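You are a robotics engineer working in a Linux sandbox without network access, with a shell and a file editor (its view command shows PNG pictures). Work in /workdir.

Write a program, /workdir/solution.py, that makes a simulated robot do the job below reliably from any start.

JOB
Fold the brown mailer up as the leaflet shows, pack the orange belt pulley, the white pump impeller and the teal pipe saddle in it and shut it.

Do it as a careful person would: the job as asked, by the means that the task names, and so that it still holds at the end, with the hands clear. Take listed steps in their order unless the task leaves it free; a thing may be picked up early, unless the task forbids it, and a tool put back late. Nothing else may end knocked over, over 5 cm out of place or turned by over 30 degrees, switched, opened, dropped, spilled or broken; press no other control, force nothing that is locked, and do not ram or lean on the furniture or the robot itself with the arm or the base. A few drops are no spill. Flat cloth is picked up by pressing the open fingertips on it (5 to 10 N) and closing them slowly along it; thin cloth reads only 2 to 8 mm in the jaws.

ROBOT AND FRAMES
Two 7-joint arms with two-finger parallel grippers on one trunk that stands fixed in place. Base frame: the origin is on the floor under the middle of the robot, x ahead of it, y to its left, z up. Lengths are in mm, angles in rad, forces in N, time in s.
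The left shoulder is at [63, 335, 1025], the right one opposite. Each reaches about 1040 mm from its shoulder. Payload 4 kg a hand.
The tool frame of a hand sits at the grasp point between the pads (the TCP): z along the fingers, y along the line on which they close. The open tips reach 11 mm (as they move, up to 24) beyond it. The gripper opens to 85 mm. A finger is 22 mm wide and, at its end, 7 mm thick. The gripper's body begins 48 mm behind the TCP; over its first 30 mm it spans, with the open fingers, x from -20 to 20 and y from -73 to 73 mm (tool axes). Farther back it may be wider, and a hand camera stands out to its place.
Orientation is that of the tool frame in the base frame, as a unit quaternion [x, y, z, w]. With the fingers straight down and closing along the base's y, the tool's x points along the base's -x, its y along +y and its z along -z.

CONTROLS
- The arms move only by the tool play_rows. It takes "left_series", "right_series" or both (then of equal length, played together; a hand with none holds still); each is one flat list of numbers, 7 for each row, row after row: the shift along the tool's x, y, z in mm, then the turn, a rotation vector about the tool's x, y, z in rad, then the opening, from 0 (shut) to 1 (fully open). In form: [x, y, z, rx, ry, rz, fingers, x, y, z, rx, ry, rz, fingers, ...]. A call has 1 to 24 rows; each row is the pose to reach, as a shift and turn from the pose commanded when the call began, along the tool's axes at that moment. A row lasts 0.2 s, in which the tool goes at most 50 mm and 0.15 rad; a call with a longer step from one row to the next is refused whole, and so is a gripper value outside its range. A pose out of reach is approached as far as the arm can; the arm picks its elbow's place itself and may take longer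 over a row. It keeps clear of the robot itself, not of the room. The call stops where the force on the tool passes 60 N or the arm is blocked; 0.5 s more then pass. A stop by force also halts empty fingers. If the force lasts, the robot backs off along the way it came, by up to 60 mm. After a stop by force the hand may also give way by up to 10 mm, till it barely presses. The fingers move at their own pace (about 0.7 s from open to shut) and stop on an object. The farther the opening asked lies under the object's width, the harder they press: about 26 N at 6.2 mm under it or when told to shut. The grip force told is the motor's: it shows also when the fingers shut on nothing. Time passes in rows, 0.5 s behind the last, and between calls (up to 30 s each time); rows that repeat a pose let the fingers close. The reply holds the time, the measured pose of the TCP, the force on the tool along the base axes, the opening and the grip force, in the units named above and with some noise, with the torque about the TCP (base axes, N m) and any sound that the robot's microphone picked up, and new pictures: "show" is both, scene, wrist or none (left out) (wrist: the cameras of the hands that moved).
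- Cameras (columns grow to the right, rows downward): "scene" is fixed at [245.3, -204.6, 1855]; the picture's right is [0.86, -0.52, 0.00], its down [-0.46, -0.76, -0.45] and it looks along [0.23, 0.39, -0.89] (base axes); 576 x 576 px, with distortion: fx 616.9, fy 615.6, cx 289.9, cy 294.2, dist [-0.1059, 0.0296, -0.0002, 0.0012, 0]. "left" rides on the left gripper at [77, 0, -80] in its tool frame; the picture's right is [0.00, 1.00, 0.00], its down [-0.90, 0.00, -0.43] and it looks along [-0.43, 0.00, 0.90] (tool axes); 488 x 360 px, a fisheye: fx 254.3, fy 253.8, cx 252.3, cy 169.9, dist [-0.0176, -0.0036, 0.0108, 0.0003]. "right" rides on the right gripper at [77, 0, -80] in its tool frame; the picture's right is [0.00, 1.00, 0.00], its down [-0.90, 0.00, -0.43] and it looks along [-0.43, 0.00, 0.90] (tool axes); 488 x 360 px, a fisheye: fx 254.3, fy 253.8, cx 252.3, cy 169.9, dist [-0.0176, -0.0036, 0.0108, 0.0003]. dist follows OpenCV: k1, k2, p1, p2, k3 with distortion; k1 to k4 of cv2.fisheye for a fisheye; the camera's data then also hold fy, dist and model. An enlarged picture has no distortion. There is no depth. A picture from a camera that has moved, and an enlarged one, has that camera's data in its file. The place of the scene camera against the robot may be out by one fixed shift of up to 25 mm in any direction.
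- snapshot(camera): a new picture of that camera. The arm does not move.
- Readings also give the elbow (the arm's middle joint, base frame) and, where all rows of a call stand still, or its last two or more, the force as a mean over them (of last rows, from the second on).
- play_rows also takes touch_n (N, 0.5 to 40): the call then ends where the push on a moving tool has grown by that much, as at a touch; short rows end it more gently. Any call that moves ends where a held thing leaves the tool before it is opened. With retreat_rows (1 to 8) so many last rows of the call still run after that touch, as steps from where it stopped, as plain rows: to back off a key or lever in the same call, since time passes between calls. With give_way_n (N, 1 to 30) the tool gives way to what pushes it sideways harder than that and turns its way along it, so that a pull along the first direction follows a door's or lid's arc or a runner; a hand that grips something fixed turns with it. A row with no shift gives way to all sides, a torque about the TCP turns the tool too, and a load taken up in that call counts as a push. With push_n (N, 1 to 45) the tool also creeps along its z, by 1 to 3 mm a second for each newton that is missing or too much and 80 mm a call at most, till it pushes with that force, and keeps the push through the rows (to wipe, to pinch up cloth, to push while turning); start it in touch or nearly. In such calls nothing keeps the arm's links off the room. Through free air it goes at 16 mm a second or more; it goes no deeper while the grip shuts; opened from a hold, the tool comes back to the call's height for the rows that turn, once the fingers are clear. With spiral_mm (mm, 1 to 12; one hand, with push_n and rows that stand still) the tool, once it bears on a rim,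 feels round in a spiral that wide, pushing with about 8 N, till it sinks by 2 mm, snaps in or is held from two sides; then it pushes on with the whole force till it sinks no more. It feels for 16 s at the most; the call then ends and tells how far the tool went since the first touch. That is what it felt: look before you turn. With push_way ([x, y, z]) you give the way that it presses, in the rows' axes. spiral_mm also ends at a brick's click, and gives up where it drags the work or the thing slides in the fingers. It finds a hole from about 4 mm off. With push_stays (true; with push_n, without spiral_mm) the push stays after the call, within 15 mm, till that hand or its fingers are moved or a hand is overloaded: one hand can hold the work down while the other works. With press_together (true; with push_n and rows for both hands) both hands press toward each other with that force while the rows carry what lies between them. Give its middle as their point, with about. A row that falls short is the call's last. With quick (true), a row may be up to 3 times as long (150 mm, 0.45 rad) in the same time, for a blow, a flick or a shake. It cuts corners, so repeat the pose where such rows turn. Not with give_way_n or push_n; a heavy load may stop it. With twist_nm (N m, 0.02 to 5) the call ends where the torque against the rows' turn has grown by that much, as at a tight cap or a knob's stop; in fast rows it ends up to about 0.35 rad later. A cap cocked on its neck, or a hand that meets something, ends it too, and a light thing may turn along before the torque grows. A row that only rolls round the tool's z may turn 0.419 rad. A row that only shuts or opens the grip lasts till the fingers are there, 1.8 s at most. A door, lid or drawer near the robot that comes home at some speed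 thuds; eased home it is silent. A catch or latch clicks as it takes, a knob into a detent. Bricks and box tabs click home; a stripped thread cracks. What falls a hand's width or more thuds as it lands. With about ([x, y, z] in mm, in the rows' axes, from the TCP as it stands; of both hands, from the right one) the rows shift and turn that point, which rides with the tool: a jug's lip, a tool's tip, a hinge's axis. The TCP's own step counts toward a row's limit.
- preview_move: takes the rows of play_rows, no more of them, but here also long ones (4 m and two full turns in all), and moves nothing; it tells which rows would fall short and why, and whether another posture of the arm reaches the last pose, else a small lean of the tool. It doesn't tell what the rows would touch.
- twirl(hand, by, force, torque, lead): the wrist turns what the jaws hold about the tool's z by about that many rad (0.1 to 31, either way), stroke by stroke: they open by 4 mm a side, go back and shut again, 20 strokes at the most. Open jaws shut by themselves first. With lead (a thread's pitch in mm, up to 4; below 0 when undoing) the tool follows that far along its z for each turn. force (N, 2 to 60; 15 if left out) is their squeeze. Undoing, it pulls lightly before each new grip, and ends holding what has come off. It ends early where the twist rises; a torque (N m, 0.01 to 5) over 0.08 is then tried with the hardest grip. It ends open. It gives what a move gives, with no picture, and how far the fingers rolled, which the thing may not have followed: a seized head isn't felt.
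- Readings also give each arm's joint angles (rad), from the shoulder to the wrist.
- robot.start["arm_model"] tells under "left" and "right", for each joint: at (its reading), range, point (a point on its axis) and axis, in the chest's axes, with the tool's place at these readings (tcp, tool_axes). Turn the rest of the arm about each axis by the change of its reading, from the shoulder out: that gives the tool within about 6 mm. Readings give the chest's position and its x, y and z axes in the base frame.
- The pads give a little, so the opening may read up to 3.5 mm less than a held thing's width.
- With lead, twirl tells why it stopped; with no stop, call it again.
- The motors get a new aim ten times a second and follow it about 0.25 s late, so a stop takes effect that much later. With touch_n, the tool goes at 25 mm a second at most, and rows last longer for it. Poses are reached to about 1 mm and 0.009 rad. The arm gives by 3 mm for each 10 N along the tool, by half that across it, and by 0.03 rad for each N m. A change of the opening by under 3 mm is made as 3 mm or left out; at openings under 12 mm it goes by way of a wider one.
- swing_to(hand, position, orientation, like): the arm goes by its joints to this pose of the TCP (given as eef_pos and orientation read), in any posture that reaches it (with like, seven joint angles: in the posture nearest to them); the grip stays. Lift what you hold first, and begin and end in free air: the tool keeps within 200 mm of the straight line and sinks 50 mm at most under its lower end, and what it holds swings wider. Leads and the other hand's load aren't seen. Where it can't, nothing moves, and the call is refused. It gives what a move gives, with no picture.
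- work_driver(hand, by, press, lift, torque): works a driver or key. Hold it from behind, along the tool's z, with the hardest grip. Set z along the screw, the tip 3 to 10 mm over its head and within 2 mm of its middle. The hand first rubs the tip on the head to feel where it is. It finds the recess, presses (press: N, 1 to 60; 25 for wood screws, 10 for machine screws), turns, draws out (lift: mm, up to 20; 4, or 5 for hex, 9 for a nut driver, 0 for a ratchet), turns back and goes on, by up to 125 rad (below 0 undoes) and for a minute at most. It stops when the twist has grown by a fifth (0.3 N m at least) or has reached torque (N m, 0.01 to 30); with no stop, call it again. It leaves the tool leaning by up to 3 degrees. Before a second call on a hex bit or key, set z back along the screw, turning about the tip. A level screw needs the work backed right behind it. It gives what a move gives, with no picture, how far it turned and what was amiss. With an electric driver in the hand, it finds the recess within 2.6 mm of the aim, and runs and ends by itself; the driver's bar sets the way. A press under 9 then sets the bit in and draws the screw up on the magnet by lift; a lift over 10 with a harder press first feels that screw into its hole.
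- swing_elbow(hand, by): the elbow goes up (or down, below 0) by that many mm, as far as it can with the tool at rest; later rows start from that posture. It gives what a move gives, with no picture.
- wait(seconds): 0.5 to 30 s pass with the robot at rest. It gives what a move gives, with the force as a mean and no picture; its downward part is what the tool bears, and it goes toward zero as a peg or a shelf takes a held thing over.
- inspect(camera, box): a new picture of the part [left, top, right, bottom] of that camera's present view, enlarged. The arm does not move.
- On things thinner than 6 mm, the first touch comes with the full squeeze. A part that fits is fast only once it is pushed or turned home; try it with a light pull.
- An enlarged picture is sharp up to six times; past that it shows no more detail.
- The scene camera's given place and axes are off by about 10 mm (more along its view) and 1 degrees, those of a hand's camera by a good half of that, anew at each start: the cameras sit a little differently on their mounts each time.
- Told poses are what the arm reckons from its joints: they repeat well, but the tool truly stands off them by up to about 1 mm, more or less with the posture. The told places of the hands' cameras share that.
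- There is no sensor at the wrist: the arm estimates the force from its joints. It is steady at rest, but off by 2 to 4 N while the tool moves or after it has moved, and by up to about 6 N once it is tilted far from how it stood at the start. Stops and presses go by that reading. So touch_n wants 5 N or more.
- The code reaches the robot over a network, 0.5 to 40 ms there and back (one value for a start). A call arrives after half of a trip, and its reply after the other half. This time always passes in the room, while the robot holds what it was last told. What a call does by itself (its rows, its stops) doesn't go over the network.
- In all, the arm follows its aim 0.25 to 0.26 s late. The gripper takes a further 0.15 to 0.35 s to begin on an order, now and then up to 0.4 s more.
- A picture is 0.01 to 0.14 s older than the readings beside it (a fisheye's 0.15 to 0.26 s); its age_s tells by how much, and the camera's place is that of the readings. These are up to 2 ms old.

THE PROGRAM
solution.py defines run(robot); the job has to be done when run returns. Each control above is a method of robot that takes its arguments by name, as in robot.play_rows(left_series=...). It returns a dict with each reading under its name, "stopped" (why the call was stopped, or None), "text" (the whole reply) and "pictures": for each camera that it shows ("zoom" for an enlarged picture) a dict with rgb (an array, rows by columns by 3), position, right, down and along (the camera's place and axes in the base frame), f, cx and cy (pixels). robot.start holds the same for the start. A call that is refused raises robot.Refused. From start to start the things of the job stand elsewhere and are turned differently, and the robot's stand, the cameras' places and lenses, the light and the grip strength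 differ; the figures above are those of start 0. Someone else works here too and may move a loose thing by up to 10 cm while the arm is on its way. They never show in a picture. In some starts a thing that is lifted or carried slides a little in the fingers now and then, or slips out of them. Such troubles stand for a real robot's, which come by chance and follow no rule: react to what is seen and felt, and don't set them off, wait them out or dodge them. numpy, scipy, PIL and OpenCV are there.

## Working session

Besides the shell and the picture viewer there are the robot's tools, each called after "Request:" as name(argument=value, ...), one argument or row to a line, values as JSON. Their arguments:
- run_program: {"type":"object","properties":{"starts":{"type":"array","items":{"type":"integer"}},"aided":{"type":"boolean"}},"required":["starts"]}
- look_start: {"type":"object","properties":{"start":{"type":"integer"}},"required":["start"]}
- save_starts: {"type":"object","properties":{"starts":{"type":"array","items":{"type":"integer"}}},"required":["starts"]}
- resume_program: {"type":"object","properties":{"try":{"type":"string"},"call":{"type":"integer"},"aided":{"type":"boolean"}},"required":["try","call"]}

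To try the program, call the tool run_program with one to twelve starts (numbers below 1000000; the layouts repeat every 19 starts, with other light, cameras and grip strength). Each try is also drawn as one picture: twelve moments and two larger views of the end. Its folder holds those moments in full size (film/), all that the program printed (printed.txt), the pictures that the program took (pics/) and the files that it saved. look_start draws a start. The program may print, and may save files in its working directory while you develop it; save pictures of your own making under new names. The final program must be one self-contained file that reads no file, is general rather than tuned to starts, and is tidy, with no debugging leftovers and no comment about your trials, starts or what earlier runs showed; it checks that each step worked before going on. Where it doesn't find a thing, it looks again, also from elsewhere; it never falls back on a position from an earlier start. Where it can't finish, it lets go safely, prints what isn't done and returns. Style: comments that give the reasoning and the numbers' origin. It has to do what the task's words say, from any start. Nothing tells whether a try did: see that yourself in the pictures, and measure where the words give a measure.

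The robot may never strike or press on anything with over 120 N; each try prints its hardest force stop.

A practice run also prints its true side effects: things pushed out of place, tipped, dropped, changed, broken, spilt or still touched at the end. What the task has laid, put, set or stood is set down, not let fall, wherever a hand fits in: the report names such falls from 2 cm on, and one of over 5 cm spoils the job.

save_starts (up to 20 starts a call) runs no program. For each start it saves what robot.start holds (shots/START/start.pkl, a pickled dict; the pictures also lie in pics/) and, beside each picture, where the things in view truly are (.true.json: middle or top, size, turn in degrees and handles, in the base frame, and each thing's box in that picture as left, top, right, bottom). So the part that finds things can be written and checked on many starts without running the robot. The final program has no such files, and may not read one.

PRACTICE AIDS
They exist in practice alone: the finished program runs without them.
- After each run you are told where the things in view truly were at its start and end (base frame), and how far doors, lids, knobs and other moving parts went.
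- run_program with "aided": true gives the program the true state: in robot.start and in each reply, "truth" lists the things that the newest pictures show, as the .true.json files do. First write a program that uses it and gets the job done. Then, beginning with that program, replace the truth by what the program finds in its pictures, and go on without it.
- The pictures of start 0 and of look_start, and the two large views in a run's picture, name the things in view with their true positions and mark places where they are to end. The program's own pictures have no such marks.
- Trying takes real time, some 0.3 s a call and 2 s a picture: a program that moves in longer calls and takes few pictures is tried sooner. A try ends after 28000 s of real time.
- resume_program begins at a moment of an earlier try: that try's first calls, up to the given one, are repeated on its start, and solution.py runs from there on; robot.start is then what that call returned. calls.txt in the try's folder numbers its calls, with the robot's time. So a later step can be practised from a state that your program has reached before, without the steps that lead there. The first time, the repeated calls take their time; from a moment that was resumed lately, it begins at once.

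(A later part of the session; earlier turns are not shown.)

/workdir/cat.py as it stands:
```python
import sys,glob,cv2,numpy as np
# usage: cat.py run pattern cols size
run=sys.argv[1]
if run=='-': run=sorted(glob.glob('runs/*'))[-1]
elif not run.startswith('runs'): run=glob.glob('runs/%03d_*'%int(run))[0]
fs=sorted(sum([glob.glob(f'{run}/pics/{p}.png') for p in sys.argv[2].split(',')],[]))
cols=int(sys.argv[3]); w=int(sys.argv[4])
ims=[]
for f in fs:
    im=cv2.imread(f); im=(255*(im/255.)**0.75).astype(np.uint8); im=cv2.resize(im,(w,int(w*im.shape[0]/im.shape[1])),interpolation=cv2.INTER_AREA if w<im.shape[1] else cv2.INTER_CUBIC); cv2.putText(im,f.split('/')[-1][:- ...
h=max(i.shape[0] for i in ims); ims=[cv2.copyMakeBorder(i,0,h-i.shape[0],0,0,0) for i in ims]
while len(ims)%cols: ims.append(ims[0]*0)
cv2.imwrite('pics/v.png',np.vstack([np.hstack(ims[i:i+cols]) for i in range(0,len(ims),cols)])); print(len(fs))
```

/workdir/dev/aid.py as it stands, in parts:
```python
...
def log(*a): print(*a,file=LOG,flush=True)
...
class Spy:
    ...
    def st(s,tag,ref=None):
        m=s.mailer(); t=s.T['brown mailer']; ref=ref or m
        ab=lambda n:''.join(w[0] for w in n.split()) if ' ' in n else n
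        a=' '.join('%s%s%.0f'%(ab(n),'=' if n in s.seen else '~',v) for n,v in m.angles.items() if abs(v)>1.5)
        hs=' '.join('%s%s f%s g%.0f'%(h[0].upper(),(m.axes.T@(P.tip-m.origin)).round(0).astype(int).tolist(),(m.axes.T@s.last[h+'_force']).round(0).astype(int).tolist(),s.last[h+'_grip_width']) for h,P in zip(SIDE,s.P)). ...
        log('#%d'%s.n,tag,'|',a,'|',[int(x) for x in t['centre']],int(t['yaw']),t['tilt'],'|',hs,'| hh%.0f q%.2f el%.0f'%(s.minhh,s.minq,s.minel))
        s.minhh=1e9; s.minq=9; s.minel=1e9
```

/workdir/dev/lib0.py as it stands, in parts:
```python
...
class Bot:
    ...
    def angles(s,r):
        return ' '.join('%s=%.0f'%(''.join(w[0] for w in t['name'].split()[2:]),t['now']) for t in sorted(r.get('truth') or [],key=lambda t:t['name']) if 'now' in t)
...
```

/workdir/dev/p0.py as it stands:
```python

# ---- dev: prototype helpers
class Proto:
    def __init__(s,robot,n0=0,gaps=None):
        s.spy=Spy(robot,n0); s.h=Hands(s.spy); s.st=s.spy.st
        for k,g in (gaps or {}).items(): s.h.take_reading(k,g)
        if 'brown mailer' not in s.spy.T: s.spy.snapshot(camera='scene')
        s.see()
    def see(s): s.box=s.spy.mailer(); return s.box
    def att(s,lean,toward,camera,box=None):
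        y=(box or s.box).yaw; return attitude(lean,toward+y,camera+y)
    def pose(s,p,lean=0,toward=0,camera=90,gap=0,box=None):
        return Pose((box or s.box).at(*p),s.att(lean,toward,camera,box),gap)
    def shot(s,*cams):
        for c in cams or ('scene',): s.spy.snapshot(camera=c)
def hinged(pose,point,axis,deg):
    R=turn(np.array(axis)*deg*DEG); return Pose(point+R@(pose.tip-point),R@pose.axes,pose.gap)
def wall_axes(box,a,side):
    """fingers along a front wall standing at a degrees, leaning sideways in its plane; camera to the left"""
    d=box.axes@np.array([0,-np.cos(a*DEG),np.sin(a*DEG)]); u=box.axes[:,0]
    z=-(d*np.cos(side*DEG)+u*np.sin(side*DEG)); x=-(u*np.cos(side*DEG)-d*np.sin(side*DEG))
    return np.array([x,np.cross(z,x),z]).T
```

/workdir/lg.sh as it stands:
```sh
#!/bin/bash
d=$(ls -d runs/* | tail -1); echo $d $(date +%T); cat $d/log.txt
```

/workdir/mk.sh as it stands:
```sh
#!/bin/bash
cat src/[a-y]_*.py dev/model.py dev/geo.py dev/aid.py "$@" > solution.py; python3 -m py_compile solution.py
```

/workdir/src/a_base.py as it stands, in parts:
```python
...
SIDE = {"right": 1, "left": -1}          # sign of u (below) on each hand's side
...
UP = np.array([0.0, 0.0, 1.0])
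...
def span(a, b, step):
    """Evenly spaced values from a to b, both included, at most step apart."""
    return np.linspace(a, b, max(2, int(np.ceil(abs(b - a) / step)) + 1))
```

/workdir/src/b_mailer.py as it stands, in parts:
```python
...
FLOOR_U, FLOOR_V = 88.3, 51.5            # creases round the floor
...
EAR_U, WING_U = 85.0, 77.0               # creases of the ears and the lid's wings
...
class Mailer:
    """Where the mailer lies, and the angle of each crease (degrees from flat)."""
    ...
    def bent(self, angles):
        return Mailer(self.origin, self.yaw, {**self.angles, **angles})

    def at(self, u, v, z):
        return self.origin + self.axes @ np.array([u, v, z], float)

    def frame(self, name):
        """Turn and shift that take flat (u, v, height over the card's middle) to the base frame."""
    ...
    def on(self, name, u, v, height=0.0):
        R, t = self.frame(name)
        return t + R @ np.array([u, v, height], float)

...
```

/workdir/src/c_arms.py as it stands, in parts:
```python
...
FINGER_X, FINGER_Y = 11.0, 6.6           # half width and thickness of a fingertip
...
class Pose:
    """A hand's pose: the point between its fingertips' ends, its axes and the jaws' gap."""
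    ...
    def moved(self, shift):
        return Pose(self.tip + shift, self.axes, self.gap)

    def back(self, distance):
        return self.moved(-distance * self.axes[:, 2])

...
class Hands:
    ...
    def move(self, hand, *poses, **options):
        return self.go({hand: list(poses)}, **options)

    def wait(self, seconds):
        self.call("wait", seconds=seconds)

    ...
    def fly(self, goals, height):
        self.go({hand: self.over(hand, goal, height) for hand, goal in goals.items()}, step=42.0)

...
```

Request:
resume_program(
  try="runs/017_start15",
  call=21,
  aided=true,
)

```text
start 15: the program ran to its end; ended at 95 s after 19 calls; force stops 0; side effects: none; picture: runs/019_start15/film.png
truly, at the start (base frame, mm): brown mailer middle [479.0, 160.0, 741.0], turned -87.0 degrees; orange belt pulley middle [561.0, -141.0, 752.0], turned -89.0 degrees; brown mailer inside top [483.0, 160.0, 743.0], turned -87.0 degrees; white pump impeller middle [631.0, -139.0, 752.0], turned -89.0 degrees; teal pipe saddle middle [701.0, -137.0, 752.0], turned -89.0 degrees; brown mailer left outer wall middle [472.0, 282.0, 741.0], turned to -0.0 degrees (shut 90.0, open 0.0); brown mailer left back ear middle [556.0, 272.0, 741.0], turned to 0.0 degrees (shut 90.0, open 0.0); brown mailer back wall middle [564.0, 165.0, 741.0], turned to -0.0 degrees (shut 90.0, open 0.0); brown mailer left wall top middle [469.0, 320.0, 741.0], turned to -0.0 degrees (shut 90.0, open 0.0); brown mailer left front ear middle [389.0, 262.0, 741.0], turned to -0.0 degrees (shut 90.0, open 0.0); brown mailer front wall middle [394.0, 155.0, 741.0], turned to 0.0 degrees (shut 90.0, open 0.0); grey order tray middle [631.0, -139.0, 744.0],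 turned -89.0 degrees; brown mailer left inner wall middle [467.0, 356.0, 741.0], turned to -0.0 degrees (shut 90.0, open 0.0); brown mailer right inner wall middle [491.0, -36.0, 741.0], turned to -0.0 degrees (shut 90.0, open 0.0); brown mailer left lid wing middle [642.0, 272.0, 741.0], turned to 0.0 degrees (shut 90.0, open 0.0); brown mailer lid middle [648.0, 170.0, 741.0], turned to -0.0 degrees (shut 90.0, open 0.0)
truly, at the end (base frame, mm): brown mailer middle [440.0, 157.0, 741.0], turned -92.0 degrees; orange belt pulley middle [561.0, -141.0, 752.0], turned -89.0 degrees; brown mailer inside top [444.0, 157.0, 743.0], turned -92.0 degrees; white pump impeller middle [631.0, -139.0, 752.0], turned -89.0 degrees; teal pipe saddle middle [701.0, -137.0, 752.0], turned -89.0 degrees; brown mailer front wall middle [365.0, 159.0, 766.0], turned to 45.7 degrees (shut 90.0, open 0.0); brown mailer right front ear middle [362.0, 51.0, 765.0], turned to 0.0 degrees (shut 90.0, open 0.0); brown mailer left lid wing middle [537.0, 256.0, 850.0], turned to 0.1 degrees (shut 90.0, open 0.0); brown mailer right outer wall middle [436.0, 34.0, 742.0], turned to 0.4 degrees (shut 90.0, open 0.0); brown mailer left front ear middle [368.0, 267.0, 765.0], turned to 0.0 degrees (shut 90.0, open 0.0); brown mailer right wall top middle [435.0, -3.0, 742.0], turned to 0.0 degrees (shut 90.0, open 0.0); brown mailer back wall middle [504.0, 155.0, 773.0], turned to 68.2 degrees (shut 90.0, open 0.0); brown mailer left back ear middle [506.0, 263.0, 772.0], turned to 0.1 degrees (shut 90.0, open 0.0); brown mailer right back ear middle [500.0, 48.0, 772.0], turned to 0.0 degrees (shut 90.0, open 0.0); brown mailer right inner wall middle [434.0, -39.0, 742.0], turned to 0.0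 degrees (shut 90.0, open 0.0); brown mailer left inner wall middle [445.0, 353.0, 742.0], turned to -0.0 degrees (shut 90.0, open 0.0)
truly, parts that move: brown mailer left outer wall turns from 90 (shut) to 0 (open) degrees: -0 at the start, -1.5 to 0.3 on the way, 0.2 at the end; brown mailer left back ear turns from 90 (shut) to 0 (open) degrees: 0 at the start, -0.1 to 0.1 on the way, 0.1 at the end; brown mailer back wall turns from 90 (shut) to 0 (open) degrees: -0 at the start, -0 to 136.2 on the way, 68.2 at the end; brown mailer left wall top turns from 90 (shut) to 0 (open) degrees: -0 at the start, -0 to -0 on the way, -0 at the end; brown mailer left front ear turns from 90 (shut) to 0 (open) degrees: -0 at the start, -0 to -0 on the way, 0 at the end; brown mailer front wall turns from 90 (shut) to 0 (open) degrees: 0 at the start, -18.2 to 86.5 on the way, 45.7 at the end; brown mailer left inner wall turns from 90 (shut) to 0 (open) degrees: -0 at the start, -0 to -0 on the way, -0 at the end; brown mailer right inner wall turns from 90 (shut) to 0 (open) degrees: -0 at the start, -0 to -0 on the way, 0 at the end
```

```bash
cd /workdir && ./lg.sh; python3 cat.py - '*scene' 3 500
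```

```text
runs/019_start15 02:25:22
#23 carried | front=63 | [361, 159, 742] -90 0 | R[29,-70,38] f[-2,1,1] g3 L[-41,240,19] f[2,1,-1] g0 | hh43 q0.52 el1262
#24 hold | front=63 | [361, 159, 742] -90 0 | R[29,-70,38] f[-2,2,1] g3 L[-37,240,4] f[-4,-5,13] g0 | hh272 q0.52 el1255
#25 walk15 | front=60 back=4 lid=3 | [362, 158, 758] -91 9 | R[29,-64,64] f[0,0,-2] g3 L[-41,238,4] f[-3,-5,12] g0 | hh259 q0.58 el1255
#26 walk30 | front=58 back=8 lid=8 tuck=2 | [365, 159, 774] -91 18 | R[30,-57,90] f[2,-5,0] g3 L[-40,236,4] f[-2,-3,12] g0 | hh243 q0.68 el1255
#27 walk60 | front=36 back=48 lid=4 | [384, 159, 788] -91 53 | R[30,-31,130] f[2,-6,3] g3 L[-40,219,4] f[-1,0,11] g0 | hh202 q0.93 el1255
#28 walk90 | front=15 back=85 | [410, 159, 793] -91 85 | R[30,5,144] f[2,-3,4] g3 L[-39,193,4] f[-1,0,11] g0 | hh154 q0.92 el1255
#29 walk120 | front=-7 back=117 | [438, 158, 787] -91 118 | R[30,40,131] f[1,-1,8] g3 L[-40,165,4] f[-1,0,11] g0 | hh84 q0.58 el1223
#30 walk139 | front=-18 back=136 | [452, 158, 777] -91 136 | R[30,57,109] f[2,0,10] g3 L[-39,151,4] f[-1,0,11] g0 | hh48 q0.29 el1140
#32 w15 | front=-18 back=136 | [452, 158, 777] -91 137 | R[30,57,109] f[2,0,11] g3 L[-39,151,4] f[-1,0,11] g0 | hh48 q0.29 el1140
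#33 back84 | front=34 back=83 | [408, 159, 793] -91 83 | R[29,13,140] f[2,0,5] g3 L[-39,195,4] f[-1,0,11] g0 | hh114 q0.59 el1230
#34 off | front=34 back=84 | [407, 159, 793] -91 84 | R[29,13,140] f[1,-1,6] g3 L[-250,192,123] f[1,0,-1] g0 | hh215 q0.59 el1230
#36 down | front=86 back=67 | [358, 159, 741] -91 0 | R[30,-53,42] f[1,-1,3] g3 L[-251,241,123] f[0,1,-1] g0 | hh326 q0.68 el1285
#37 carried | front=86 back=68 | [436, 159, 741] -91 0 | R[30,-53,43] f[0,-4,7] g3 L[-250,162,123] f[0,2,-1] g0 | hh284 q0.68 el1285
#38 relax | front=46 back=68 | [440, 157, 741] -92 0 | R[30,-80,31] f[-2,0,3] g3 L[-255,154,123] f[1,2,-1] g0 | hh362 q0.50 el1285
#39 free | front=46 back=68 | [440, 157, 741] -92 0 | R[45,-121,71] f[-2,0,-2] g30 L[-255,154,123] f[0,1,-1] g0 | hh384 q0.44 el1285
2
```

```bash
cd /workdir && cat > dev/e8.py <<'E'
def run(robot):
    p=Proto(robot,32,{'right':0,'left':0}); h=p.h
    b=Mailer([360,160,740],-90); grip=h.aim['right']; ax=-b.axes[:,0]; f0=63
    grip=hinged(hinged(grip,b.at(0,FLOOR_V,1.5),ax,-139),b.at(0,-FLOOR_V,1.5),ax,-(0.38*139-139))
    def walk(phi,psi): return hinged(hinged(grip,b.at(0,-FLOOR_V,1.5),ax,psi-phi-f0),b.at(0,FLOOR_V,1.5),ax,phi)
    h.move('left',h.aim['left'].back(30),h.aim['left'].back(30).moved([0,200,100])); p.st('off')
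    for w in (0,5,10,30,30):
        if w:
            h.move('right',*[walk(a,f0+0.38*a) for a in span(0,139,6)],step=15)
            h.wait(w); p.st('w%d'%w)
        h.move('right',*[walk(a,np.interp(a,[0,84,139],[75,100,f0+0.38*139])) for a in span(139,0,6)],step=15); p.st('down')
E
./mk.sh dev/p0.py dev/e8.py
```

```text
(no output)
```

Request:
resume_program(
  try="runs/019_start15",
  call=32,
  aided=true,
)

```text
start 15: the program ran to its end; ended at 212 s after 23 calls; force stops 0; side effects: parcel front is still touched; parcel does not stay where it was left; picture: runs/020_start15/film.png
truly, at the start (base frame, mm): brown mailer middle [479.0, 160.0, 741.0], turned -87.0 degrees; orange belt pulley middle [561.0, -141.0, 752.0], turned -89.0 degrees; brown mailer inside top [483.0, 160.0, 743.0], turned -87.0 degrees; white pump impeller middle [631.0, -139.0, 752.0], turned -89.0 degrees; teal pipe saddle middle [701.0, -137.0, 752.0], turned -89.0 degrees; brown mailer left outer wall middle [472.0, 282.0, 741.0], turned to -0.0 degrees (shut 90.0, open 0.0); brown mailer left back ear middle [556.0, 272.0, 741.0], turned to 0.0 degrees (shut 90.0, open 0.0); brown mailer back wall middle [564.0, 165.0, 741.0], turned to -0.0 degrees (shut 90.0, open 0.0); brown mailer left wall top middle [469.0, 320.0, 741.0], turned to -0.0 degrees (shut 90.0, open 0.0); brown mailer left front ear middle [389.0, 262.0, 741.0], turned to -0.0 degrees (shut 90.0, open 0.0); brown mailer front wall middle [394.0, 155.0, 741.0], turned to 0.0 degrees (shut 90.0, open 0.0); grey order tray middle [631.0, -139.0, 744.0], turned -89.0 degrees; brown mailer left inner wall middle [467.0, 356.0, 741.0], turned to -0.0 degrees (shut 90.0, open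 0.0); brown mailer right inner wall middle [491.0, -36.0, 741.0], turned to -0.0 degrees (shut 90.0, open 0.0); brown mailer left lid wing middle [642.0, 272.0, 741.0], turned to 0.0 degrees (shut 90.0, open 0.0); brown mailer lid middle [648.0, 170.0, 741.0], turned to -0.0 degrees (shut 90.0, open 0.0)
truly, at the end (base frame, mm): brown mailer middle [357.0, 157.0, 744.0], turned -91.0 degrees; orange belt pulley middle [561.0, -141.0, 752.0], turned -89.0 degrees; brown mailer inside top [361.0, 157.0, 745.0], turned -91.0 degrees; white pump impeller middle [631.0, -139.0, 752.0], turned -89.0 degrees; teal pipe saddle middle [701.0, -137.0, 752.0], turned -89.0 degrees; brown mailer front wall middle [297.0, 157.0, 774.0], turned to 78.6 degrees (shut 90.0, open 0.0); brown mailer right front ear middle [296.0, 50.0, 772.0], turned to 0.0 degrees (shut 90.0, open 0.0); brown mailer right outer wall middle [355.0, 34.0, 744.0], turned to 0.1 degrees (shut 90.0, open 0.0); brown mailer back wall middle [421.0, 156.0, 778.0], turned to 65.4 degrees (shut 90.0, open 0.0); brown mailer left front ear middle [299.0, 265.0, 773.0], turned to 0.0 degrees (shut 90.0, open 0.0); brown mailer right back ear middle [419.0, 48.0, 777.0], turned to 0.1 degrees (shut 90.0, open 0.0); brown mailer right wall top middle [355.0, -3.0, 744.0], turned to -0.0 degrees (shut 90.0, open 0.0); brown mailer lid middle [453.0, 155.0, 856.0], turned to -0.6 degrees (shut 90.0, open 0.0); brown mailer right lid wing middle [451.0, 53.0, 855.0], turned to 0.1 degrees (shut 90.0, open 0.0); brown mailer left outer wall middle [359.0, 279.0, 744.0], turned to 0.5 degrees (shut 90.0, open 0.0); brown mailer right inner wall middle [354.0, -40.0, 744.0], turned to -0.0 degrees (shut 90.0, open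 0.0)
truly, parts that move: brown mailer left outer wall turns from 90 (shut) to 0 (open) degrees: -0 at the start, -0 to 1.2 on the way, 0.5 at the end; brown mailer left back ear turns from 90 (shut) to 0 (open) degrees: 0 at the start, 0 to 0.1 on the way, 0.1 at the end; brown mailer back wall turns from 90 (shut) to 0 (open) degrees: -0 at the start, -0 to 136.3 on the way, 65.4 at the end; brown mailer left wall top turns from 90 (shut) to 0 (open) degrees: -0 at the start, -0 to -0 on the way, -0 at the end; brown mailer left front ear turns from 90 (shut) to 0 (open) degrees: -0 at the start, -0 to -0 on the way, 0 at the end; brown mailer front wall turns from 90 (shut) to 0 (open) degrees: 0 at the start, -18.2 to 82.2 on the way, 78.6 at the end; brown mailer left inner wall turns from 90 (shut) to 0 (open) degrees: -0 at the start, -0 to -0 on the way, -0 at the end; brown mailer right inner wall turns from 90 (shut) to 0 (open) degrees: -0 at the start, -0 to -0 on the way, -0 at the end
```

```bash
cd /workdir && ./lg.sh; tail -22 runs/019*/calls.txt | cut -c1-100
```

```text
runs/020_start15 02:28:54
#33 off | front=-18 back=136 | [452, 158, 777] -91 137 | R[30,57,109] f[2,0,11] g3 L[-251,146,124] f[2,1,0] g0 | hh48 q0.29 el1140
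#35 down | front=76 back=68 | [358, 156, 741] -91 0 | R[29,-61,41] f[2,-1,11] g3 L[-254,240,124] f[1,0,0] g0 | hh367 q0.59 el1285
#38 w5 | front=79 back=74 | [472, 160, 791] -90 74 | R[30,30,116] f[0,-6,24] g18 L[-246,131,124] f[1,2,-2] g0 | hh180 q0.22 el1133
#40 down | front=75 back=66 | [360, 156, 741] -91 0 | R[30,-62,44] f[2,-2,16] g3 L[-254,239,124] f[1,2,-2] g0 | hh367 q0.59 el1285
#43 w10 | front=82 back=66 | [529, 158, 772] -90 36 | R[30,-21,100] f[0,-2,4] g3 L[-248,75,124] f[0,1,-2] g0 | hh182 q0.31 el1143
#45 down | front=75 back=66 | [359, 157, 742] -91 0 | R[30,-62,44] f[3,-2,13] g3 L[-253,240,124] f[0,1,0] g0 | hh367 q0.59 el1285
#48 w30 | front=82 back=65 | [529, 158, 772] -90 35 | R[29,-21,100] f[-1,-3,4] g3 L[-248,75,124] f[2,2,-1] g0 | hh181 q0.32 el1146
#50 down | front=76 back=66 | [359, 156, 742] -91 0 | R[29,-62,44] f[5,-2,15] g3 L[-254,240,124] f[1,2,-1] g0 | hh367 q0.59 el1285
#53 w30 | front=82 back=65 | [528, 158, 772] -90 35 | R[29,-21,101] f[0,-2,5] g3 L[-248,76,124] f[2,0,-2] g0 | hh181 q0.32 el1148
#55 down | front=79 back=65 | [357, 157, 744] -91 3 | R[30,-61,44] f[2,-2,17] g3 L[-253,242,124] f[1,2,-2] g0 | hh369 q0.59 el1285
19 40.6 s snapshot
20 40.7 s snapshot
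21 41.8 s play_rows
22 43.9 s play_rows
23 45.6 s play_rows
24 47.1 s play_rows
25 48.5 s play_rows
26 49.8 s play_rows
27 52.5 s play_rows
28 55.2 s play_rows
29 57.9 s play_rows
30 59.5 s play_rows
31 59.5 s snapshot
32 75.0 s wait
33 77.7 s play_rows
34 80.3 s play_rows
35 85.6 s play_rows
36 87.1 s play_rows
37 89.0 s play_rows
38 92.1 s play_rows
39 94.8 s play_rows
40 94.8 s snapshot
```

```bash
cd /workdir && cat > dev/e8.py <<'E'
def run(robot):
    p=Proto(robot,32,{'right':0,'left':0}); h=p.h
    b=Mailer([360,160,740],-90); grip=h.aim['right']; ax=-b.axes[:,0]; f0=63
    grip=hinged(hinged(grip,b.at(0,FLOOR_V,1.5),ax,-139),b.at(0,-FLOOR_V,1.5),ax,-(0.38*139-139))
    def walk(phi,psi): return hinged(hinged(grip,b.at(0,-FLOOR_V,1.5),ax,psi-phi-f0),b.at(0,FLOOR_V,1.5),ax,phi)
    for i in range(9):
        h.wait(5); log(i*5+20,h.now['right_force'],h.now['right_moment'])
    h.move('left',h.aim['left'].back(30),h.aim['left'].back(30).moved([0,200,100])); p.st('off')
    h.move('right',*[walk(a,np.interp(a,[0,84,139],[75,100,f0+0.38*139])) for a in span(139,0,6)],step=15); p.st('down')
    for i in range(3): h.wait(20); p.st('w')
E
./mk.sh dev/p0.py dev/e8.py
```

```text
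(no output)
```

Request:
resume_program(
  try="runs/019_start15",
  call=32,
  aided=true,
)

```text
start 15: the program ran to its end; ended at 195 s after 15 calls; force stops 0; side effects: parcel front is still touched; picture: runs/021_start15/film.png
truly, at the start (base frame, mm): brown mailer middle [479.0, 160.0, 741.0], turned -87.0 degrees; orange belt pulley middle [561.0, -141.0, 752.0], turned -89.0 degrees; brown mailer inside top [483.0, 160.0, 743.0], turned -87.0 degrees; white pump impeller middle [631.0, -139.0, 752.0], turned -89.0 degrees; teal pipe saddle middle [701.0, -137.0, 752.0], turned -89.0 degrees; brown mailer left outer wall middle [472.0, 282.0, 741.0], turned to -0.0 degrees (shut 90.0, open 0.0); brown mailer left back ear middle [556.0, 272.0, 741.0], turned to 0.0 degrees (shut 90.0, open 0.0); brown mailer back wall middle [564.0, 165.0, 741.0], turned to -0.0 degrees (shut 90.0, open 0.0); brown mailer left wall top middle [469.0, 320.0, 741.0], turned to -0.0 degrees (shut 90.0, open 0.0); brown mailer left front ear middle [389.0, 262.0, 741.0], turned to -0.0 degrees (shut 90.0, open 0.0); brown mailer front wall middle [394.0, 155.0, 741.0], turned to 0.0 degrees (shut 90.0, open 0.0); grey order tray middle [631.0, -139.0, 744.0], turned -89.0 degrees; brown mailer left inner wall middle [467.0, 356.0, 741.0], turned to -0.0 degrees (shut 90.0, open 0.0); brown mailer right inner wall middle [491.0, -36.0, 741.0], turned to -0.0 degrees (shut 90.0, open 0.0); brown mailer left lid wing middle [642.0, 272.0, 741.0], turned to 0.0 degrees (shut 90.0, open 0.0); brown mailer lid middle [648.0, 170.0, 741.0], turned to -0.0 degrees (shut 90.0, open 0.0)
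truly, at the end (base frame, mm): brown mailer middle [357.0, 157.0, 741.0], turned -91.0 degrees; orange belt pulley middle [561.0, -141.0, 752.0], turned -89.0 degrees; brown mailer inside top [361.0, 157.0, 743.0], turned -91.0 degrees; white pump impeller middle [631.0, -139.0, 752.0], turned -89.0 degrees; teal pipe saddle middle [701.0, -137.0, 752.0], turned -89.0 degrees; brown mailer front wall middle [298.0, 158.0, 774.0], turned to 75.7 degrees (shut 90.0, open 0.0); brown mailer right front ear middle [296.0, 50.0, 773.0], turned to 0.0 degrees (shut 90.0, open 0.0); brown mailer right outer wall middle [355.0, 34.0, 742.0], turned to 0.3 degrees (shut 90.0, open 0.0); brown mailer back wall middle [422.0, 156.0, 773.0], turned to 67.8 degrees (shut 90.0, open 0.0); brown mailer left front ear middle [300.0, 265.0, 773.0], turned to 0.0 degrees (shut 90.0, open 0.0); brown mailer right back ear middle [419.0, 48.0, 772.0], turned to 0.1 degrees (shut 90.0, open 0.0); brown mailer right wall top middle [355.0, -3.0, 742.0], turned to -0.0 degrees (shut 90.0, open 0.0); brown mailer lid middle [453.0, 155.0, 851.0], turned to 0.0 degrees (shut 90.0, open 0.0); brown mailer left outer wall middle [360.0, 279.0, 742.0], turned to 0.2 degrees (shut 90.0, open 0.0); brown mailer right lid wing middle [451.0, 53.0, 850.0], turned to 0.2 degrees (shut 90.0, open 0.0); brown mailer right inner wall middle [354.0, -40.0, 742.0], turned to -0.0 degrees (shut 90.0, open 0.0)
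truly, parts that move: brown mailer left outer wall turns from 90 (shut) to 0 (open) degrees: -0 at the start, -0 to 0.4 on the way, 0.2 at the end; brown mailer left back ear turns from 90 (shut) to 0 (open) degrees: 0 at the start, 0 to 0 on the way, 0 at the end; brown mailer back wall turns from 90 (shut) to 0 (open) degrees: -0 at the start, -0 to 136.4 on the way, 67.8 at the end; brown mailer left wall top turns from 90 (shut) to 0 (open) degrees: -0 at the start, -0 to -0 on the way, -0 at the end; brown mailer left front ear turns from 90 (shut) to 0 (open) degrees: -0 at the start, -0 to -0 on the way, 0 at the end; brown mailer front wall turns from 90 (shut) to 0 (open) degrees: 0 at the start, -18.3 to 75.7 on the way, 75.7 at the end; brown mailer left inner wall turns from 90 (shut) to 0 (open) degrees: -0 at the start, -0 to -0 on the way, -0 at the end; brown mailer right inner wall turns from 90 (shut) to 0 (open) degrees: -0 at the start, -0 to -0 on the way, -0 at the end
```

```bash
cd /workdir && ./lg.sh; cat runs/012*/calls.txt | tail -32 | tr '\n' ';'
```

```text
runs/021_start15 02:31:31
20 [-0.2, -1.6, 10.8] [0.1, -0.39, -0.11]
25 [-0.2, -1.7, 10.6] [0.11, -0.37, -0.1]
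30 [-0.3, -1.7, 10.6] [0.12, -0.38, -0.12]
35 [-0.4, -1.9, 10.6] [0.13, -0.37, -0.11]
40 [-0.4, -2.0, 10.6] [0.15, -0.37, -0.14]
45 [-0.5, -1.9, 10.5] [0.15, -0.38, -0.14]
50 [-0.5, -2.0, 10.4] [0.15, -0.37, -0.14]
55 [-0.6, -2.0, 10.4] [0.16, -0.38, -0.15]
60 [-0.7, -2.0, 10.3] [0.16, -0.39, -0.16]
#42 off | front=-18 back=136 | [452, 158, 777] -91 137 | R[30,57,108] f[2,-1,10] g3 L[-251,146,124] f[1,2,-2] g0 | hh48 q0.29 el1140
#44 down | front=76 back=68 | [358, 156, 741] -91 0 | R[29,-61,41] f[2,0,12] g3 L[-254,241,124] f[-1,2,-3] g0 | hh367 q0.59 el1285
#45 w | front=76 back=68 | [358, 157, 741] -91 0 | R[29,-61,41] f[-1,1,8] g3 L[-253,241,124] f[0,2,-3] g0 | hh372 q0.59 el1285
#46 w | front=76 back=68 | [358, 157, 741] -91 0 | R[29,-61,40] f[-1,1,7] g3 L[-253,241,124] f[0,2,-3] g0 | hh372 q0.59 el1285
#47 w | front=76 back=68 | [357, 157, 741] -91 0 | R[29,-60,40] f[-2,1,7] g3 L[-253,242,123] f[0,2,-3] g0 | hh372 q0.59 el1285
40 120.2 s play_rows;41 124.3 s play_rows;42 154.8 s wait;43 157.9 s play_rows;44 161.8 s play_rows;45 165.7 s play_rows;46 170.5 s play_rows;47 175.2 s play_rows;48 175.9 s play_rows;49 180.1 s play_rows;50 183.4 s play_rows;51 186.8 s play_rows;52 217.3 s wait;53 220.6 s play_rows;54 224.0 s play_rows;55 254.5 s wait;56 257.7 s play_rows;57 261.5 s play_rows;58 265.1 s play_rows;59 269.0 s play_rows;60 272.7 s play_rows;61 276.7 s play_rows;62 307.2 s wait;63 310.9 s play_rows;64 341.4 s wait;65 344.9 s play_rows;66 347.2 s play_rows;67 349.2 s play_rows;68 351.5 s play_rows;69 353.8 s play_rows;70 356.7 s play_rows;71 359.6 s play_rows;
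```

```bash
cd /workdir && cat > dev/e9.py <<'E'
def run(robot):
    p=Proto(robot,21,{'right':0,'left':0}); h=p.h
    h.move('left',h.aim['left'].moved([0,200,100]))
    h.move('right',h.aim['right'].moved([30,0,0])); b=p.see()
    def at(a,gap): return Pose(b.bent({'front':a}).on('front',30,-90,0),wall_axes(b,a,12),gap)
    a=63
    for top,w in ((90,0),(90,2),(90,6),(90,30),(130,0),(130,3),(130,30)):
        h.move('right',*[at(x,0) for x in span(a,top,6)],step=12)
        if w: h.wait(w)
        p.st('top%d w%d'%(top,w))
        a=top*0.55
        h.move('right',*[at(x,0) for x in span(top,a,6)],at(a,30),at(a,30),at(a,30),step=12); p.st('   rel')
        b=p.see(); a=b.angles['front']
        h.move('right',at(a,30),at(a,0),at(a,0),at(a,0),at(a,0))
E
./mk.sh dev/p0.py dev/e9.py
```

```text
(no output)
```

Request:
resume_program(
  try="runs/017_start15",
  call=21,
  aided=true,
)

```text
start 15: the program ran to its end; ended at 184 s after 28 calls; force stops 0; side effects: parcel front is still touched; picture: runs/022_start15/film.png
truly, at the start (base frame, mm): brown mailer middle [479.0, 160.0, 741.0], turned -87.0 degrees; orange belt pulley middle [561.0, -141.0, 752.0], turned -89.0 degrees; brown mailer inside top [483.0, 160.0, 743.0], turned -87.0 degrees; white pump impeller middle [631.0, -139.0, 752.0], turned -89.0 degrees; teal pipe saddle middle [701.0, -137.0, 752.0], turned -89.0 degrees; brown mailer left outer wall middle [472.0, 282.0, 741.0], turned to -0.0 degrees (shut 90.0, open 0.0); brown mailer left back ear middle [556.0, 272.0, 741.0], turned to 0.0 degrees (shut 90.0, open 0.0); brown mailer back wall middle [564.0, 165.0, 741.0], turned to -0.0 degrees (shut 90.0, open 0.0); brown mailer left wall top middle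 [469.0, 320.0, 741.0], turned to -0.0 degrees (shut 90.0, open 0.0); brown mailer left front ear middle [389.0, 262.0, 741.0], turned to -0.0 degrees (shut 90.0, open 0.0); brown mailer front wall middle [394.0, 155.0, 741.0], turned to 0.0 degrees (shut 90.0, open 0.0); grey order tray middle [631.0, -139.0, 744.0], turned -89.0 degrees; brown mailer left inner wall middle [467.0, 356.0, 741.0], turned to -0.0 degrees (shut 90.0, open 0.0); brown mailer right inner wall middle [491.0, -36.0, 741.0], turned to -0.0 degrees (shut 90.0, open 0.0); brown mailer left lid wing middle [642.0, 272.0, 741.0], turned to 0.0 degrees (shut 90.0, open 0.0); brown mailer lid middle [648.0, 170.0, 741.0], turned to -0.0 degrees (shut 90.0, open 0.0)
truly, at the end (base frame, mm): brown mailer middle [438.0, 154.0, 742.0], turned -97.0 degrees; orange belt pulley middle [561.0, -141.0, 752.0], turned -89.0 degrees; brown mailer inside top [442.0, 153.0, 743.0], turned -97.0 degrees; white pump impeller middle [631.0, -139.0, 752.0], turned -89.0 degrees; teal pipe saddle middle [701.0, -137.0, 752.0], turned -89.0 degrees; brown mailer front wall middle [377.0, 161.0, 774.0], turned to 72.6 degrees (shut 90.0, open 0.0); brown mailer right front ear middle [363.0, 54.0, 773.0], turned to 0.0 degrees (shut 90.0, open 0.0); brown mailer right outer wall middle [422.0, 32.0, 742.0], turned to 0.0 degrees (shut 90.0, open 0.0); brown mailer left front ear middle [390.0, 268.0, 773.0], turned to 0.0 degrees (shut 90.0, open 0.0); brown mailer right wall top middle [417.0, -5.0, 742.0], turned to -0.0 degrees (shut 90.0, open 0.0); brown mailer back wall middle [523.0, 143.0, 742.0], turned to -0.0 degrees (shut 90.0, open 0.0); brown mailer right back ear middle [507.0, 36.0, 742.0],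 turned to 0.2 degrees (shut 90.0, open 0.0); brown mailer right inner wall middle [413.0, -41.0, 742.0], turned to -0.0 degrees (shut 90.0, open 0.0); brown mailer left outer wall middle [453.0, 275.0, 742.0], turned to 0.0 degrees (shut 90.0, open 0.0); brown mailer left wall top middle [458.0, 312.0, 742.0], turned to -0.0 degrees (shut 90.0, open 0.0); brown mailer left back ear middle [535.0, 250.0, 742.0], turned to 0.1 degrees (shut 90.0, open 0.0)
truly, parts that move: brown mailer left outer wall turns from 90 (shut) to 0 (open) degrees: -0 at the start, -0 to -0 on the way, 0 at the end; brown mailer left back ear turns from 90 (shut) to 0 (open) degrees: 0 at the start, 0 to 0.1 on the way, 0.1 at the end; brown mailer back wall turns from 90 (shut) to 0 (open) degrees: -0 at the start, -0 to -0 on the way, -0 at the end; brown mailer left wall top turns from 90 (shut) to 0 (open) degrees: -0 at the start, -0 to -0 on the way, -0 at the end; brown mailer left front ear turns from 90 (shut) to 0 (open) degrees: -0 at the start, -0 to -0 on the way, 0 at the end; brown mailer front wall turns from 90 (shut) to 0 (open) degrees: 0 at the start, 0 to 130.9 on the way, 72.6 at the end; brown mailer left inner wall turns from 90 (shut) to 0 (open) degrees: -0 at the start, -0 to -0 on the way, -0 at the end; brown mailer right inner wall turns from 90 (shut) to 0 (open) degrees: -0 at the start, -0 to -0 on the way, -0 at the end
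```

```bash
cd /workdir && ./lg.sh
```

```text
runs/022_start15 02:34:46
#24 top90 w0 | front=90 | [449, 158, 741] -90 0 | R[30,-51,43] f[0,-3,9] g3 L[-235,-31,187] f[2,-1,-2] g0 | hh43 q0.53 el1290
#25    rel | front=44 | [452, 158, 742] -91 0 | R[32,-80,28] f[-2,-2,-2] g30 L[-235,-38,186] f[2,-1,-2] g0 | hh216 q0.51 el1307
#28 top90 w2 | front=90 | [450, 158, 742] -92 0 | R[32,-50,39] f[-1,-3,3] g3 L[-234,-40,186] f[1,0,-2] g0 | hh154 q0.51 el1284
#29    rel | front=49 | [450, 157, 742] -92 0 | R[32,-76,28] f[-2,0,-1] g30 L[-235,-40,186] f[1,0,-3] g0 | hh213 q0.53 el1314
#32 top90 w6 | front=90 | [449, 156, 741] -93 0 | R[31,-51,39] f[1,-1,5] g3 L[-235,-43,186] f[2,0,-2] g0 | hh155 q0.54 el1282
#33    rel | front=49 | [448, 156, 742] -93 0 | R[32,-76,28] f[-1,-2,-1] g30 L[-235,-42,186] f[1,0,-2] g0 | hh213 q0.54 el1314
#36 top90 w30 | front=90 | [446, 155, 742] -93 0 | R[30,-51,38] f[-2,-1,4] g3 L[-236,-40,186] f[1,0,-2] g0 | hh155 q0.55 el1276
#37    rel | front=50 | [446, 154, 742] -94 0 | R[30,-75,28] f[-2,0,-2] g30 L[-237,-44,186] f[1,0,-2] g0 | hh211 q0.55 el1310
#39 top130 w0 | front=131 | [445, 154, 741] -95 0 | R[33,-25,30] f[3,-3,8] g3 L[-236,-47,187] f[1,0,-3] g0 | hh205 q0.55 el1101
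#40    rel | front=66 | [444, 154, 742] -95 0 | R[33,-63,35] f[-1,-1,-2] g30 L[-236,-46,186] f[1,1,-1] g0 | hh173 q0.62 el1338
#43 top130 w3 | front=131 | [443, 153, 741] -96 0 | R[32,-27,29] f[3,-2,6] g3 L[-236,-49,186] f[1,1,-1] g0 | hh180 q0.60 el1108
#44    rel | front=72 | [442, 154, 742] -96 0 | R[33,-63,35] f[0,-1,-3] g30 L[-235,-48,186] f[1,1,-1] g0 | hh172 q0.62 el1338
#47 top130 w30 | front=131 | [441, 153, 741] -97 0 | R[32,-27,29] f[0,-3,5] g3 L[-236,-51,186] f[0,2,-2] g0 | hh170 q0.62 el1111
#48    rel | front=72 | [440, 154, 742] -97 0 | R[33,-63,35] f[1,-1,-2] g30 L[-235,-50,186] f[0,0,-2] g0 | hh171 q0.62 el1340
```

```bash
cd /workdir
cat >> dev/p0.py <<'E'
def tip_against(point,normal,axes,gap=0):
    """closed fingertip whose foremost corner/edge along normal lies at point"""
    off=sum(axes[:,i]*np.clip(4*(axes[:,i]@normal),-1,1)*w for i,w in ((0,FINGER_X),(1,FINGER_Y)))
    reach=abs(axes[:,0]@normal)*FINGER_X+abs(axes[:,1]@normal)*FINGER_Y
    return Pose(point-off-normal*(reach-off@normal),axes,gap)
def mir(hand,a): return a if hand=='right' else 180-a
def hold_chain(p,hand,gap=85):
    s=SIDE[hand]; hold=p.pose((s*175,18,3),camera=90,gap=gap)
    p.h.fly({hand:hold.back(15)},930); p.h.move(hand,hold.back(-8),step=5); p.st('hold')
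def ear(p,hand,wall,top=150,w=4,z=14,r=38):
    h=p.h; s=SIDE[hand]; b=p.see(); name=f'{hand} {wall} ear'; sv=1 if wall=='back' else -1
    A=p.att(55,mir(hand,0),90)
    def at(a):
        m=b.bent({name:a}); n=m.frame(name)[0][:,2]
        return tip_against(m.on(name,s*(EAR_U+r),sv*(FLOOR_V+z),-1.5),n,A)
    out=b.axes[:,0]*s
    s0=at(-20); h.fly({hand:s0.moved(out*45+UP*15)},830)
    h.move(hand,s0,step=15)
    for a0,a1 in ((-20,45),(45,100),(100,top)):
        h.move(hand,*[at(a) for a in span(a0,a1,10)],step=10); p.st(name+' %d'%a1)
    h.wait(w)
    h.move(hand,*[at(a) for a in span(top,65,10)],at(65).moved(out*50+UP*15),step=10); p.st('rel')
E
cat > dev/e10.py <<'E'
def run(robot):
    p=Proto(robot,40,{'right':30,'left':0}); h=p.h
    hold_chain(p,'left'); b=p.see()
    A=p.att(42,-65,180)
    def at(a):
        m=b.bent({'front':a}); return tip_against(m.on('front',-30,-FLOOR_V-52,-1.5),m.frame('front')[0][:,2],A)
    a0=b.angles['front']-12
    h.fly({'right':at(a0).moved(b.axes@[0,-25,0])},830); p.st('pre')
    for a0,a1 in ((a0,90),(90,120),(120,143)):
        h.move('right',*[at(a) for a in span(a0,a1,8)],step=10); p.st('front%d'%a1)
    h.wait(4)
    h.move('right',*[at(a) for a in span(143,65,8)],at(65).back(40),step=10); p.st('rel'); p.shot()
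    for wall in ('front','back'): ear(p,'right',wall)
    p.shot()
    h.move('left',h.aim['left'].back(60))
    hold_chain(p,'right')
    for wall in ('front','back'): ear(p,'left',wall)
    h.move('right',h.aim['right'].back(60)); p.st('end'); p.shot()
E
./mk.sh dev/p0.py dev/e10.py
```

```text
(no output)
```

Request:
resume_program(
  try="runs/019_start15",
  call=40,
  aided=true,
)

```text
start 15: the program ran to its end; ended at 197 s after 43 calls; force stops 0; side effects: none; picture: runs/023_start15/film.png
truly, at the start (base frame, mm): brown mailer middle [479.0, 160.0, 741.0], turned -87.0 degrees; orange belt pulley middle [561.0, -141.0, 752.0], turned -89.0 degrees; brown mailer inside top [483.0, 160.0, 743.0], turned -87.0 degrees; white pump impeller middle [631.0, -139.0, 752.0], turned -89.0 degrees; teal pipe saddle middle [701.0, -137.0, 752.0], turned -89.0 degrees; brown mailer left outer wall middle [472.0, 282.0, 741.0], turned to -0.0 degrees (shut 90.0, open 0.0); brown mailer left back ear middle [556.0, 272.0, 741.0], turned to 0.0 degrees (shut 90.0, open 0.0); brown mailer back wall middle [564.0, 165.0, 741.0], turned to -0.0 degrees (shut 90.0, open 0.0); brown mailer left wall top middle [469.0, 320.0, 741.0], turned to -0.0 degrees (shut 90.0, open 0.0); brown mailer left front ear middle [389.0, 262.0, 741.0], turned to -0.0 degrees (shut 90.0, open 0.0); brown mailer front wall middle [394.0, 155.0, 741.0], turned to 0.0 degrees (shut 90.0, open 0.0); grey order tray middle [631.0, -139.0, 744.0], turned -89.0 degrees; brown mailer left inner wall middle [467.0, 356.0, 741.0], turned to -0.0 degrees (shut 90.0, open 0.0); brown mailer right inner wall middle [491.0, -36.0, 741.0], turned to -0.0 degrees (shut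 90.0, open 0.0); brown mailer left lid wing middle [642.0, 272.0, 741.0], turned to 0.0 degrees (shut 90.0, open 0.0); brown mailer lid middle [648.0, 170.0, 741.0], turned to -0.0 degrees (shut 90.0, open 0.0)
truly, at the end (base frame, mm): brown mailer middle [446.0, 157.0, 741.0], turned -91.0 degrees; orange belt pulley middle [561.0, -141.0, 752.0], turned -89.0 degrees; brown mailer inside top [450.0, 157.0, 743.0], turned -91.0 degrees; white pump impeller middle [631.0, -139.0, 752.0], turned -89.0 degrees; teal pipe saddle middle [701.0, -137.0, 752.0], turned -89.0 degrees; brown mailer left wall top middle [447.0, 317.0, 742.0], turned to 0.1 degrees (shut 90.0, open 0.0); brown mailer left inner wall middle [448.0, 353.0, 742.0], turned to -0.2 degrees (shut 90.0, open 0.0); brown mailer right wall top middle [444.0, -3.0, 742.0], turned to 0.1 degrees (shut 90.0, open 0.0); brown mailer right inner wall middle [444.0, -39.0, 742.0], turned to -0.1 degrees (shut 90.0, open 0.0); brown mailer left outer wall middle [447.0, 279.0, 742.0], turned to 0.0 degrees (shut 90.0, open 0.0); brown mailer right outer wall middle [445.0, 34.0, 742.0], turned to 0.0 degrees (shut 90.0, open 0.0); brown mailer left back ear middle [489.0, 242.0, 780.0], turned to 87.0 degrees (shut 90.0, open 0.0); brown mailer right back ear middle [487.0, 70.0, 780.0], turned to 87.1 degrees (shut 90.0, open 0.0); brown mailer right front ear middle [404.0, 70.0, 780.0], turned to 85.0 degrees (shut 90.0, open 0.0); brown mailer left lid wing middle [541.0, 258.0, 851.0], turned to 0.1 degrees (shut 90.0, open 0.0); brown mailer right lid wing middle [539.0, 54.0, 851.0], turned to 0.2 degrees (shut 90.0, open 0.0)
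truly, parts that move: brown mailer left outer wall turns from 90 (shut) to 0 (open) degrees: -0 at the start, -0 to 2.5 on the way, 0 at the end; brown mailer left back ear turns from 90 (shut) to 0 (open) degrees: 0 at the start, 0 to 151.1 on the way, 87 at the end; brown mailer back wall turns from 90 (shut) to 0 (open) degrees: -0 at the start, -0 to 136.2 on the way, 68.6 at the end; brown mailer left wall top turns from 90 (shut) to 0 (open) degrees: -0 at the start, -0 to 0.2 on the way, 0.1 at the end; brown mailer left front ear turns from 90 (shut) to 0 (open) degrees: -0 at the start, -3 to 149.3 on the way, 86 at the end; brown mailer front wall turns from 90 (shut) to 0 (open) degrees: 0 at the start, -18.2 to 136.9 on the way, 70.3 at the end; brown mailer left inner wall turns from 90 (shut) to 0 (open) degrees: -0 at the start, -0.2 to -0 on the way, -0.2 at the end; brown mailer right inner wall turns from 90 (shut) to 0 (open) degrees: -0 at the start, -0.1 to -0 on the way, -0.1 at the end
```

```bash
cd /workdir && ./lg.sh
```

```text
runs/023_start15 02:40:45
   #40 taken
#42 hold | front=46 back=68 | [440, 157, 742] -92 0 | R[44,-121,70] f[-2,0,-4] g30 L[-175,19,2] f[2,-4,14] g86 | hh180 q0.44 el1285
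#43 pre | front=46 back=68 | [440, 157, 742] -92 0 | R[-24,-125,22] f[0,-1,-4] g0 L[-175,19,2] f[2,-4,14] g86 | hh148 q0.53 el1302
#44 front90 | front=87 back=68 lo=2 | [441, 157, 745] -91 3 | R[-36,-60,51] f[0,-3,-2] g0 L[-174,22,2] f[2,-2,13] g86 | hh87 q0.53 el1315
#45 front120 | front=116 back=68 | [443, 157, 742] -91 0 | R[-41,-36,47] f[0,-3,-2] g0 L[-174,20,2] f[2,-2,13] g86 | hh66 q0.53 el1309
#46 front143 | front=136 back=68 lfe=-2 | [446, 157, 742] -90 0 | R[-42,-18,39] f[-1,-4,-1] g0 L[-174,21,2] f[3,-1,13] g86 | hh55 q0.53 el1301
#48 rel | front=79 back=68 | [446, 157, 742] -90 0 | R[-22,-109,72] f[-2,0,-2] g0 L[-174,21,2] f[3,-1,12] g86 | hh55 q0.53 el1301
#52 right front ear 45 | front=79 back~68 rfe=44 | [446, 157, 742] -90 0 | R[117,-40,14] f[2,-2,-2] g0 L[-174,21,2] f[3,-1,13] g86 | hh220 q0.26 el1067
#53 right front ear 100 | front=79 back~68 rfe=98 | [446, 157, 742] -90 0 | R[84,-9,17] f[0,-3,-1] g0 L[-174,21,2] f[3,-1,13] g86 | hh184 q0.53 el1116
#54 right front ear 150 | front=73 back=68 rfe=148 | [446, 157, 742] -90 0 | R[56,-23,15] f[2,0,-3] g0 L[-174,21,2] f[3,-1,13] g86 | hh157 q0.53 el1099
#56 rel | front~73 back~68 rfe=85 | [446, 157, 742] -90 0 | R[157,-32,32] f[-1,1,-2] g0 L[-174,21,2] f[3,-1,13] g86 | hh158 q0.41 el1099
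#59 right back ear 45 | front~73 back~68 rfe=85 rbe=39 | [445, 157, 743] -90 1 | R[117,44,19] f[-1,1,-4] g0 L[-174,22,2] f[3,-1,13] g86 | hh215 q0.53 el1158
#60 right back ear 100 | front~73 back~68 rfe=85 rbe=97 | [445, 157, 742] -90 0 | R[85,16,23] f[1,0,-2] g0 L[-174,22,2] f[3,-1,13] g86 | hh182 q0.53 el1141
#61 right back ear 150 | front~73 back=68 rfe=85 rbe=151 | [445, 157, 742] -90 0 | R[53,28,21] f[0,-3,0] g0 L[-174,22,2] f[3,-1,13] g86 | hh151 q0.53 el1142
#63 rel | front~73 back~68 rfe=85 rbe=87 | [445, 157, 742] -90 0 | R[157,37,36] f[-1,0,-3] g0 L[-174,22,2] f[3,-1,13] g86 | hh152 q0.53 el1141
#67 hold | front~73 back~68 rfe=85 rbe=87 | [445, 157, 742] -90 0 | R[175,19,3] f[0,-8,18] g86 L[-174,19,55] f[1,0,-2] g85 | hh201 q0.13 el1165
#70 left front ear 45 | front=75 back~68 rfe=85 rbe=87 lfe=40 | [446, 157, 742] -91 0 | R[174,21,3] f[0,-8,17] g86 L[-116,-44,17] f[-1,-1,-1] g0 | hh221 q0.14 el1165
#71 left front ear 100 | front=76 back~68 rfe=85 rbe=87 lfe=99 | [446, 157, 742] -91 0 | R[174,21,3] f[-1,-8,17] g86 L[-83,-14,21] f[-2,1,0] g0 | hh184 q0.14 el1165
#72 left front ear 150 | front=70 back=68 rfe=85 rbe=87 lfe=149 | [446, 157, 742] -91 0 | R[174,21,3] f[0,-8,17] g86 L[-53,-26,20] f[0,2,0] g0 | hh156 q0.14 el1165
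#74 rel | front~70 back~68 rfe=85 rbe=87 lfe=86 | [446, 157, 742] -91 0 | R[174,21,3] f[-1,-8,17] g86 L[-156,-38,34] f[1,1,0] g0 | hh156 q0.14 el1165
#77 left back ear 45 | front~70 back~68 rfe=85 rbe=87 lfe=86 lbe=37 | [446, 157, 743] -90 1 | R[175,18,3] f[0,-4,15] g86 L[-116,47,19] f[0,2,-1] g0 | hh216 q0.14 el1164
#78 left back ear 100 | front~70 back~68 rfe=85 rbe=87 lfe=86 lbe=97 | [446, 157, 742] -90 0 | R[175,18,3] f[0,-4,15] g86 L[-84,16,23] f[-1,2,1] g0 | hh183 q0.15 el1165
#79 left back ear 150 | front~70 back=69 rfe=85 rbe=87 lfe=86 lbe=151 | [446, 157, 742] -90 0 | R[175,18,3] f[0,-4,15] g86 L[-53,28,21] f[-1,2,-1] g0 | hh153 q0.15 el1165
#81 rel | front~70 back~69 rfe=85 rbe=87 lfe=86 lbe=87 | [446, 157, 742] -90 0 | R[175,18,3] f[0,-4,15] g86 L[-156,39,37] f[2,2,-1] g0 | hh153 q0.15 el1165
#82 end | front~70 back~69 rfe=85 rbe=87 lfe~86 lbe=87 | [446, 157, 741] -91 0 | R[175,21,55] f[1,-2,1] g85 L[-156,37,36] f[2,3,-2] g0 | hh262 q0.11 el1194
```

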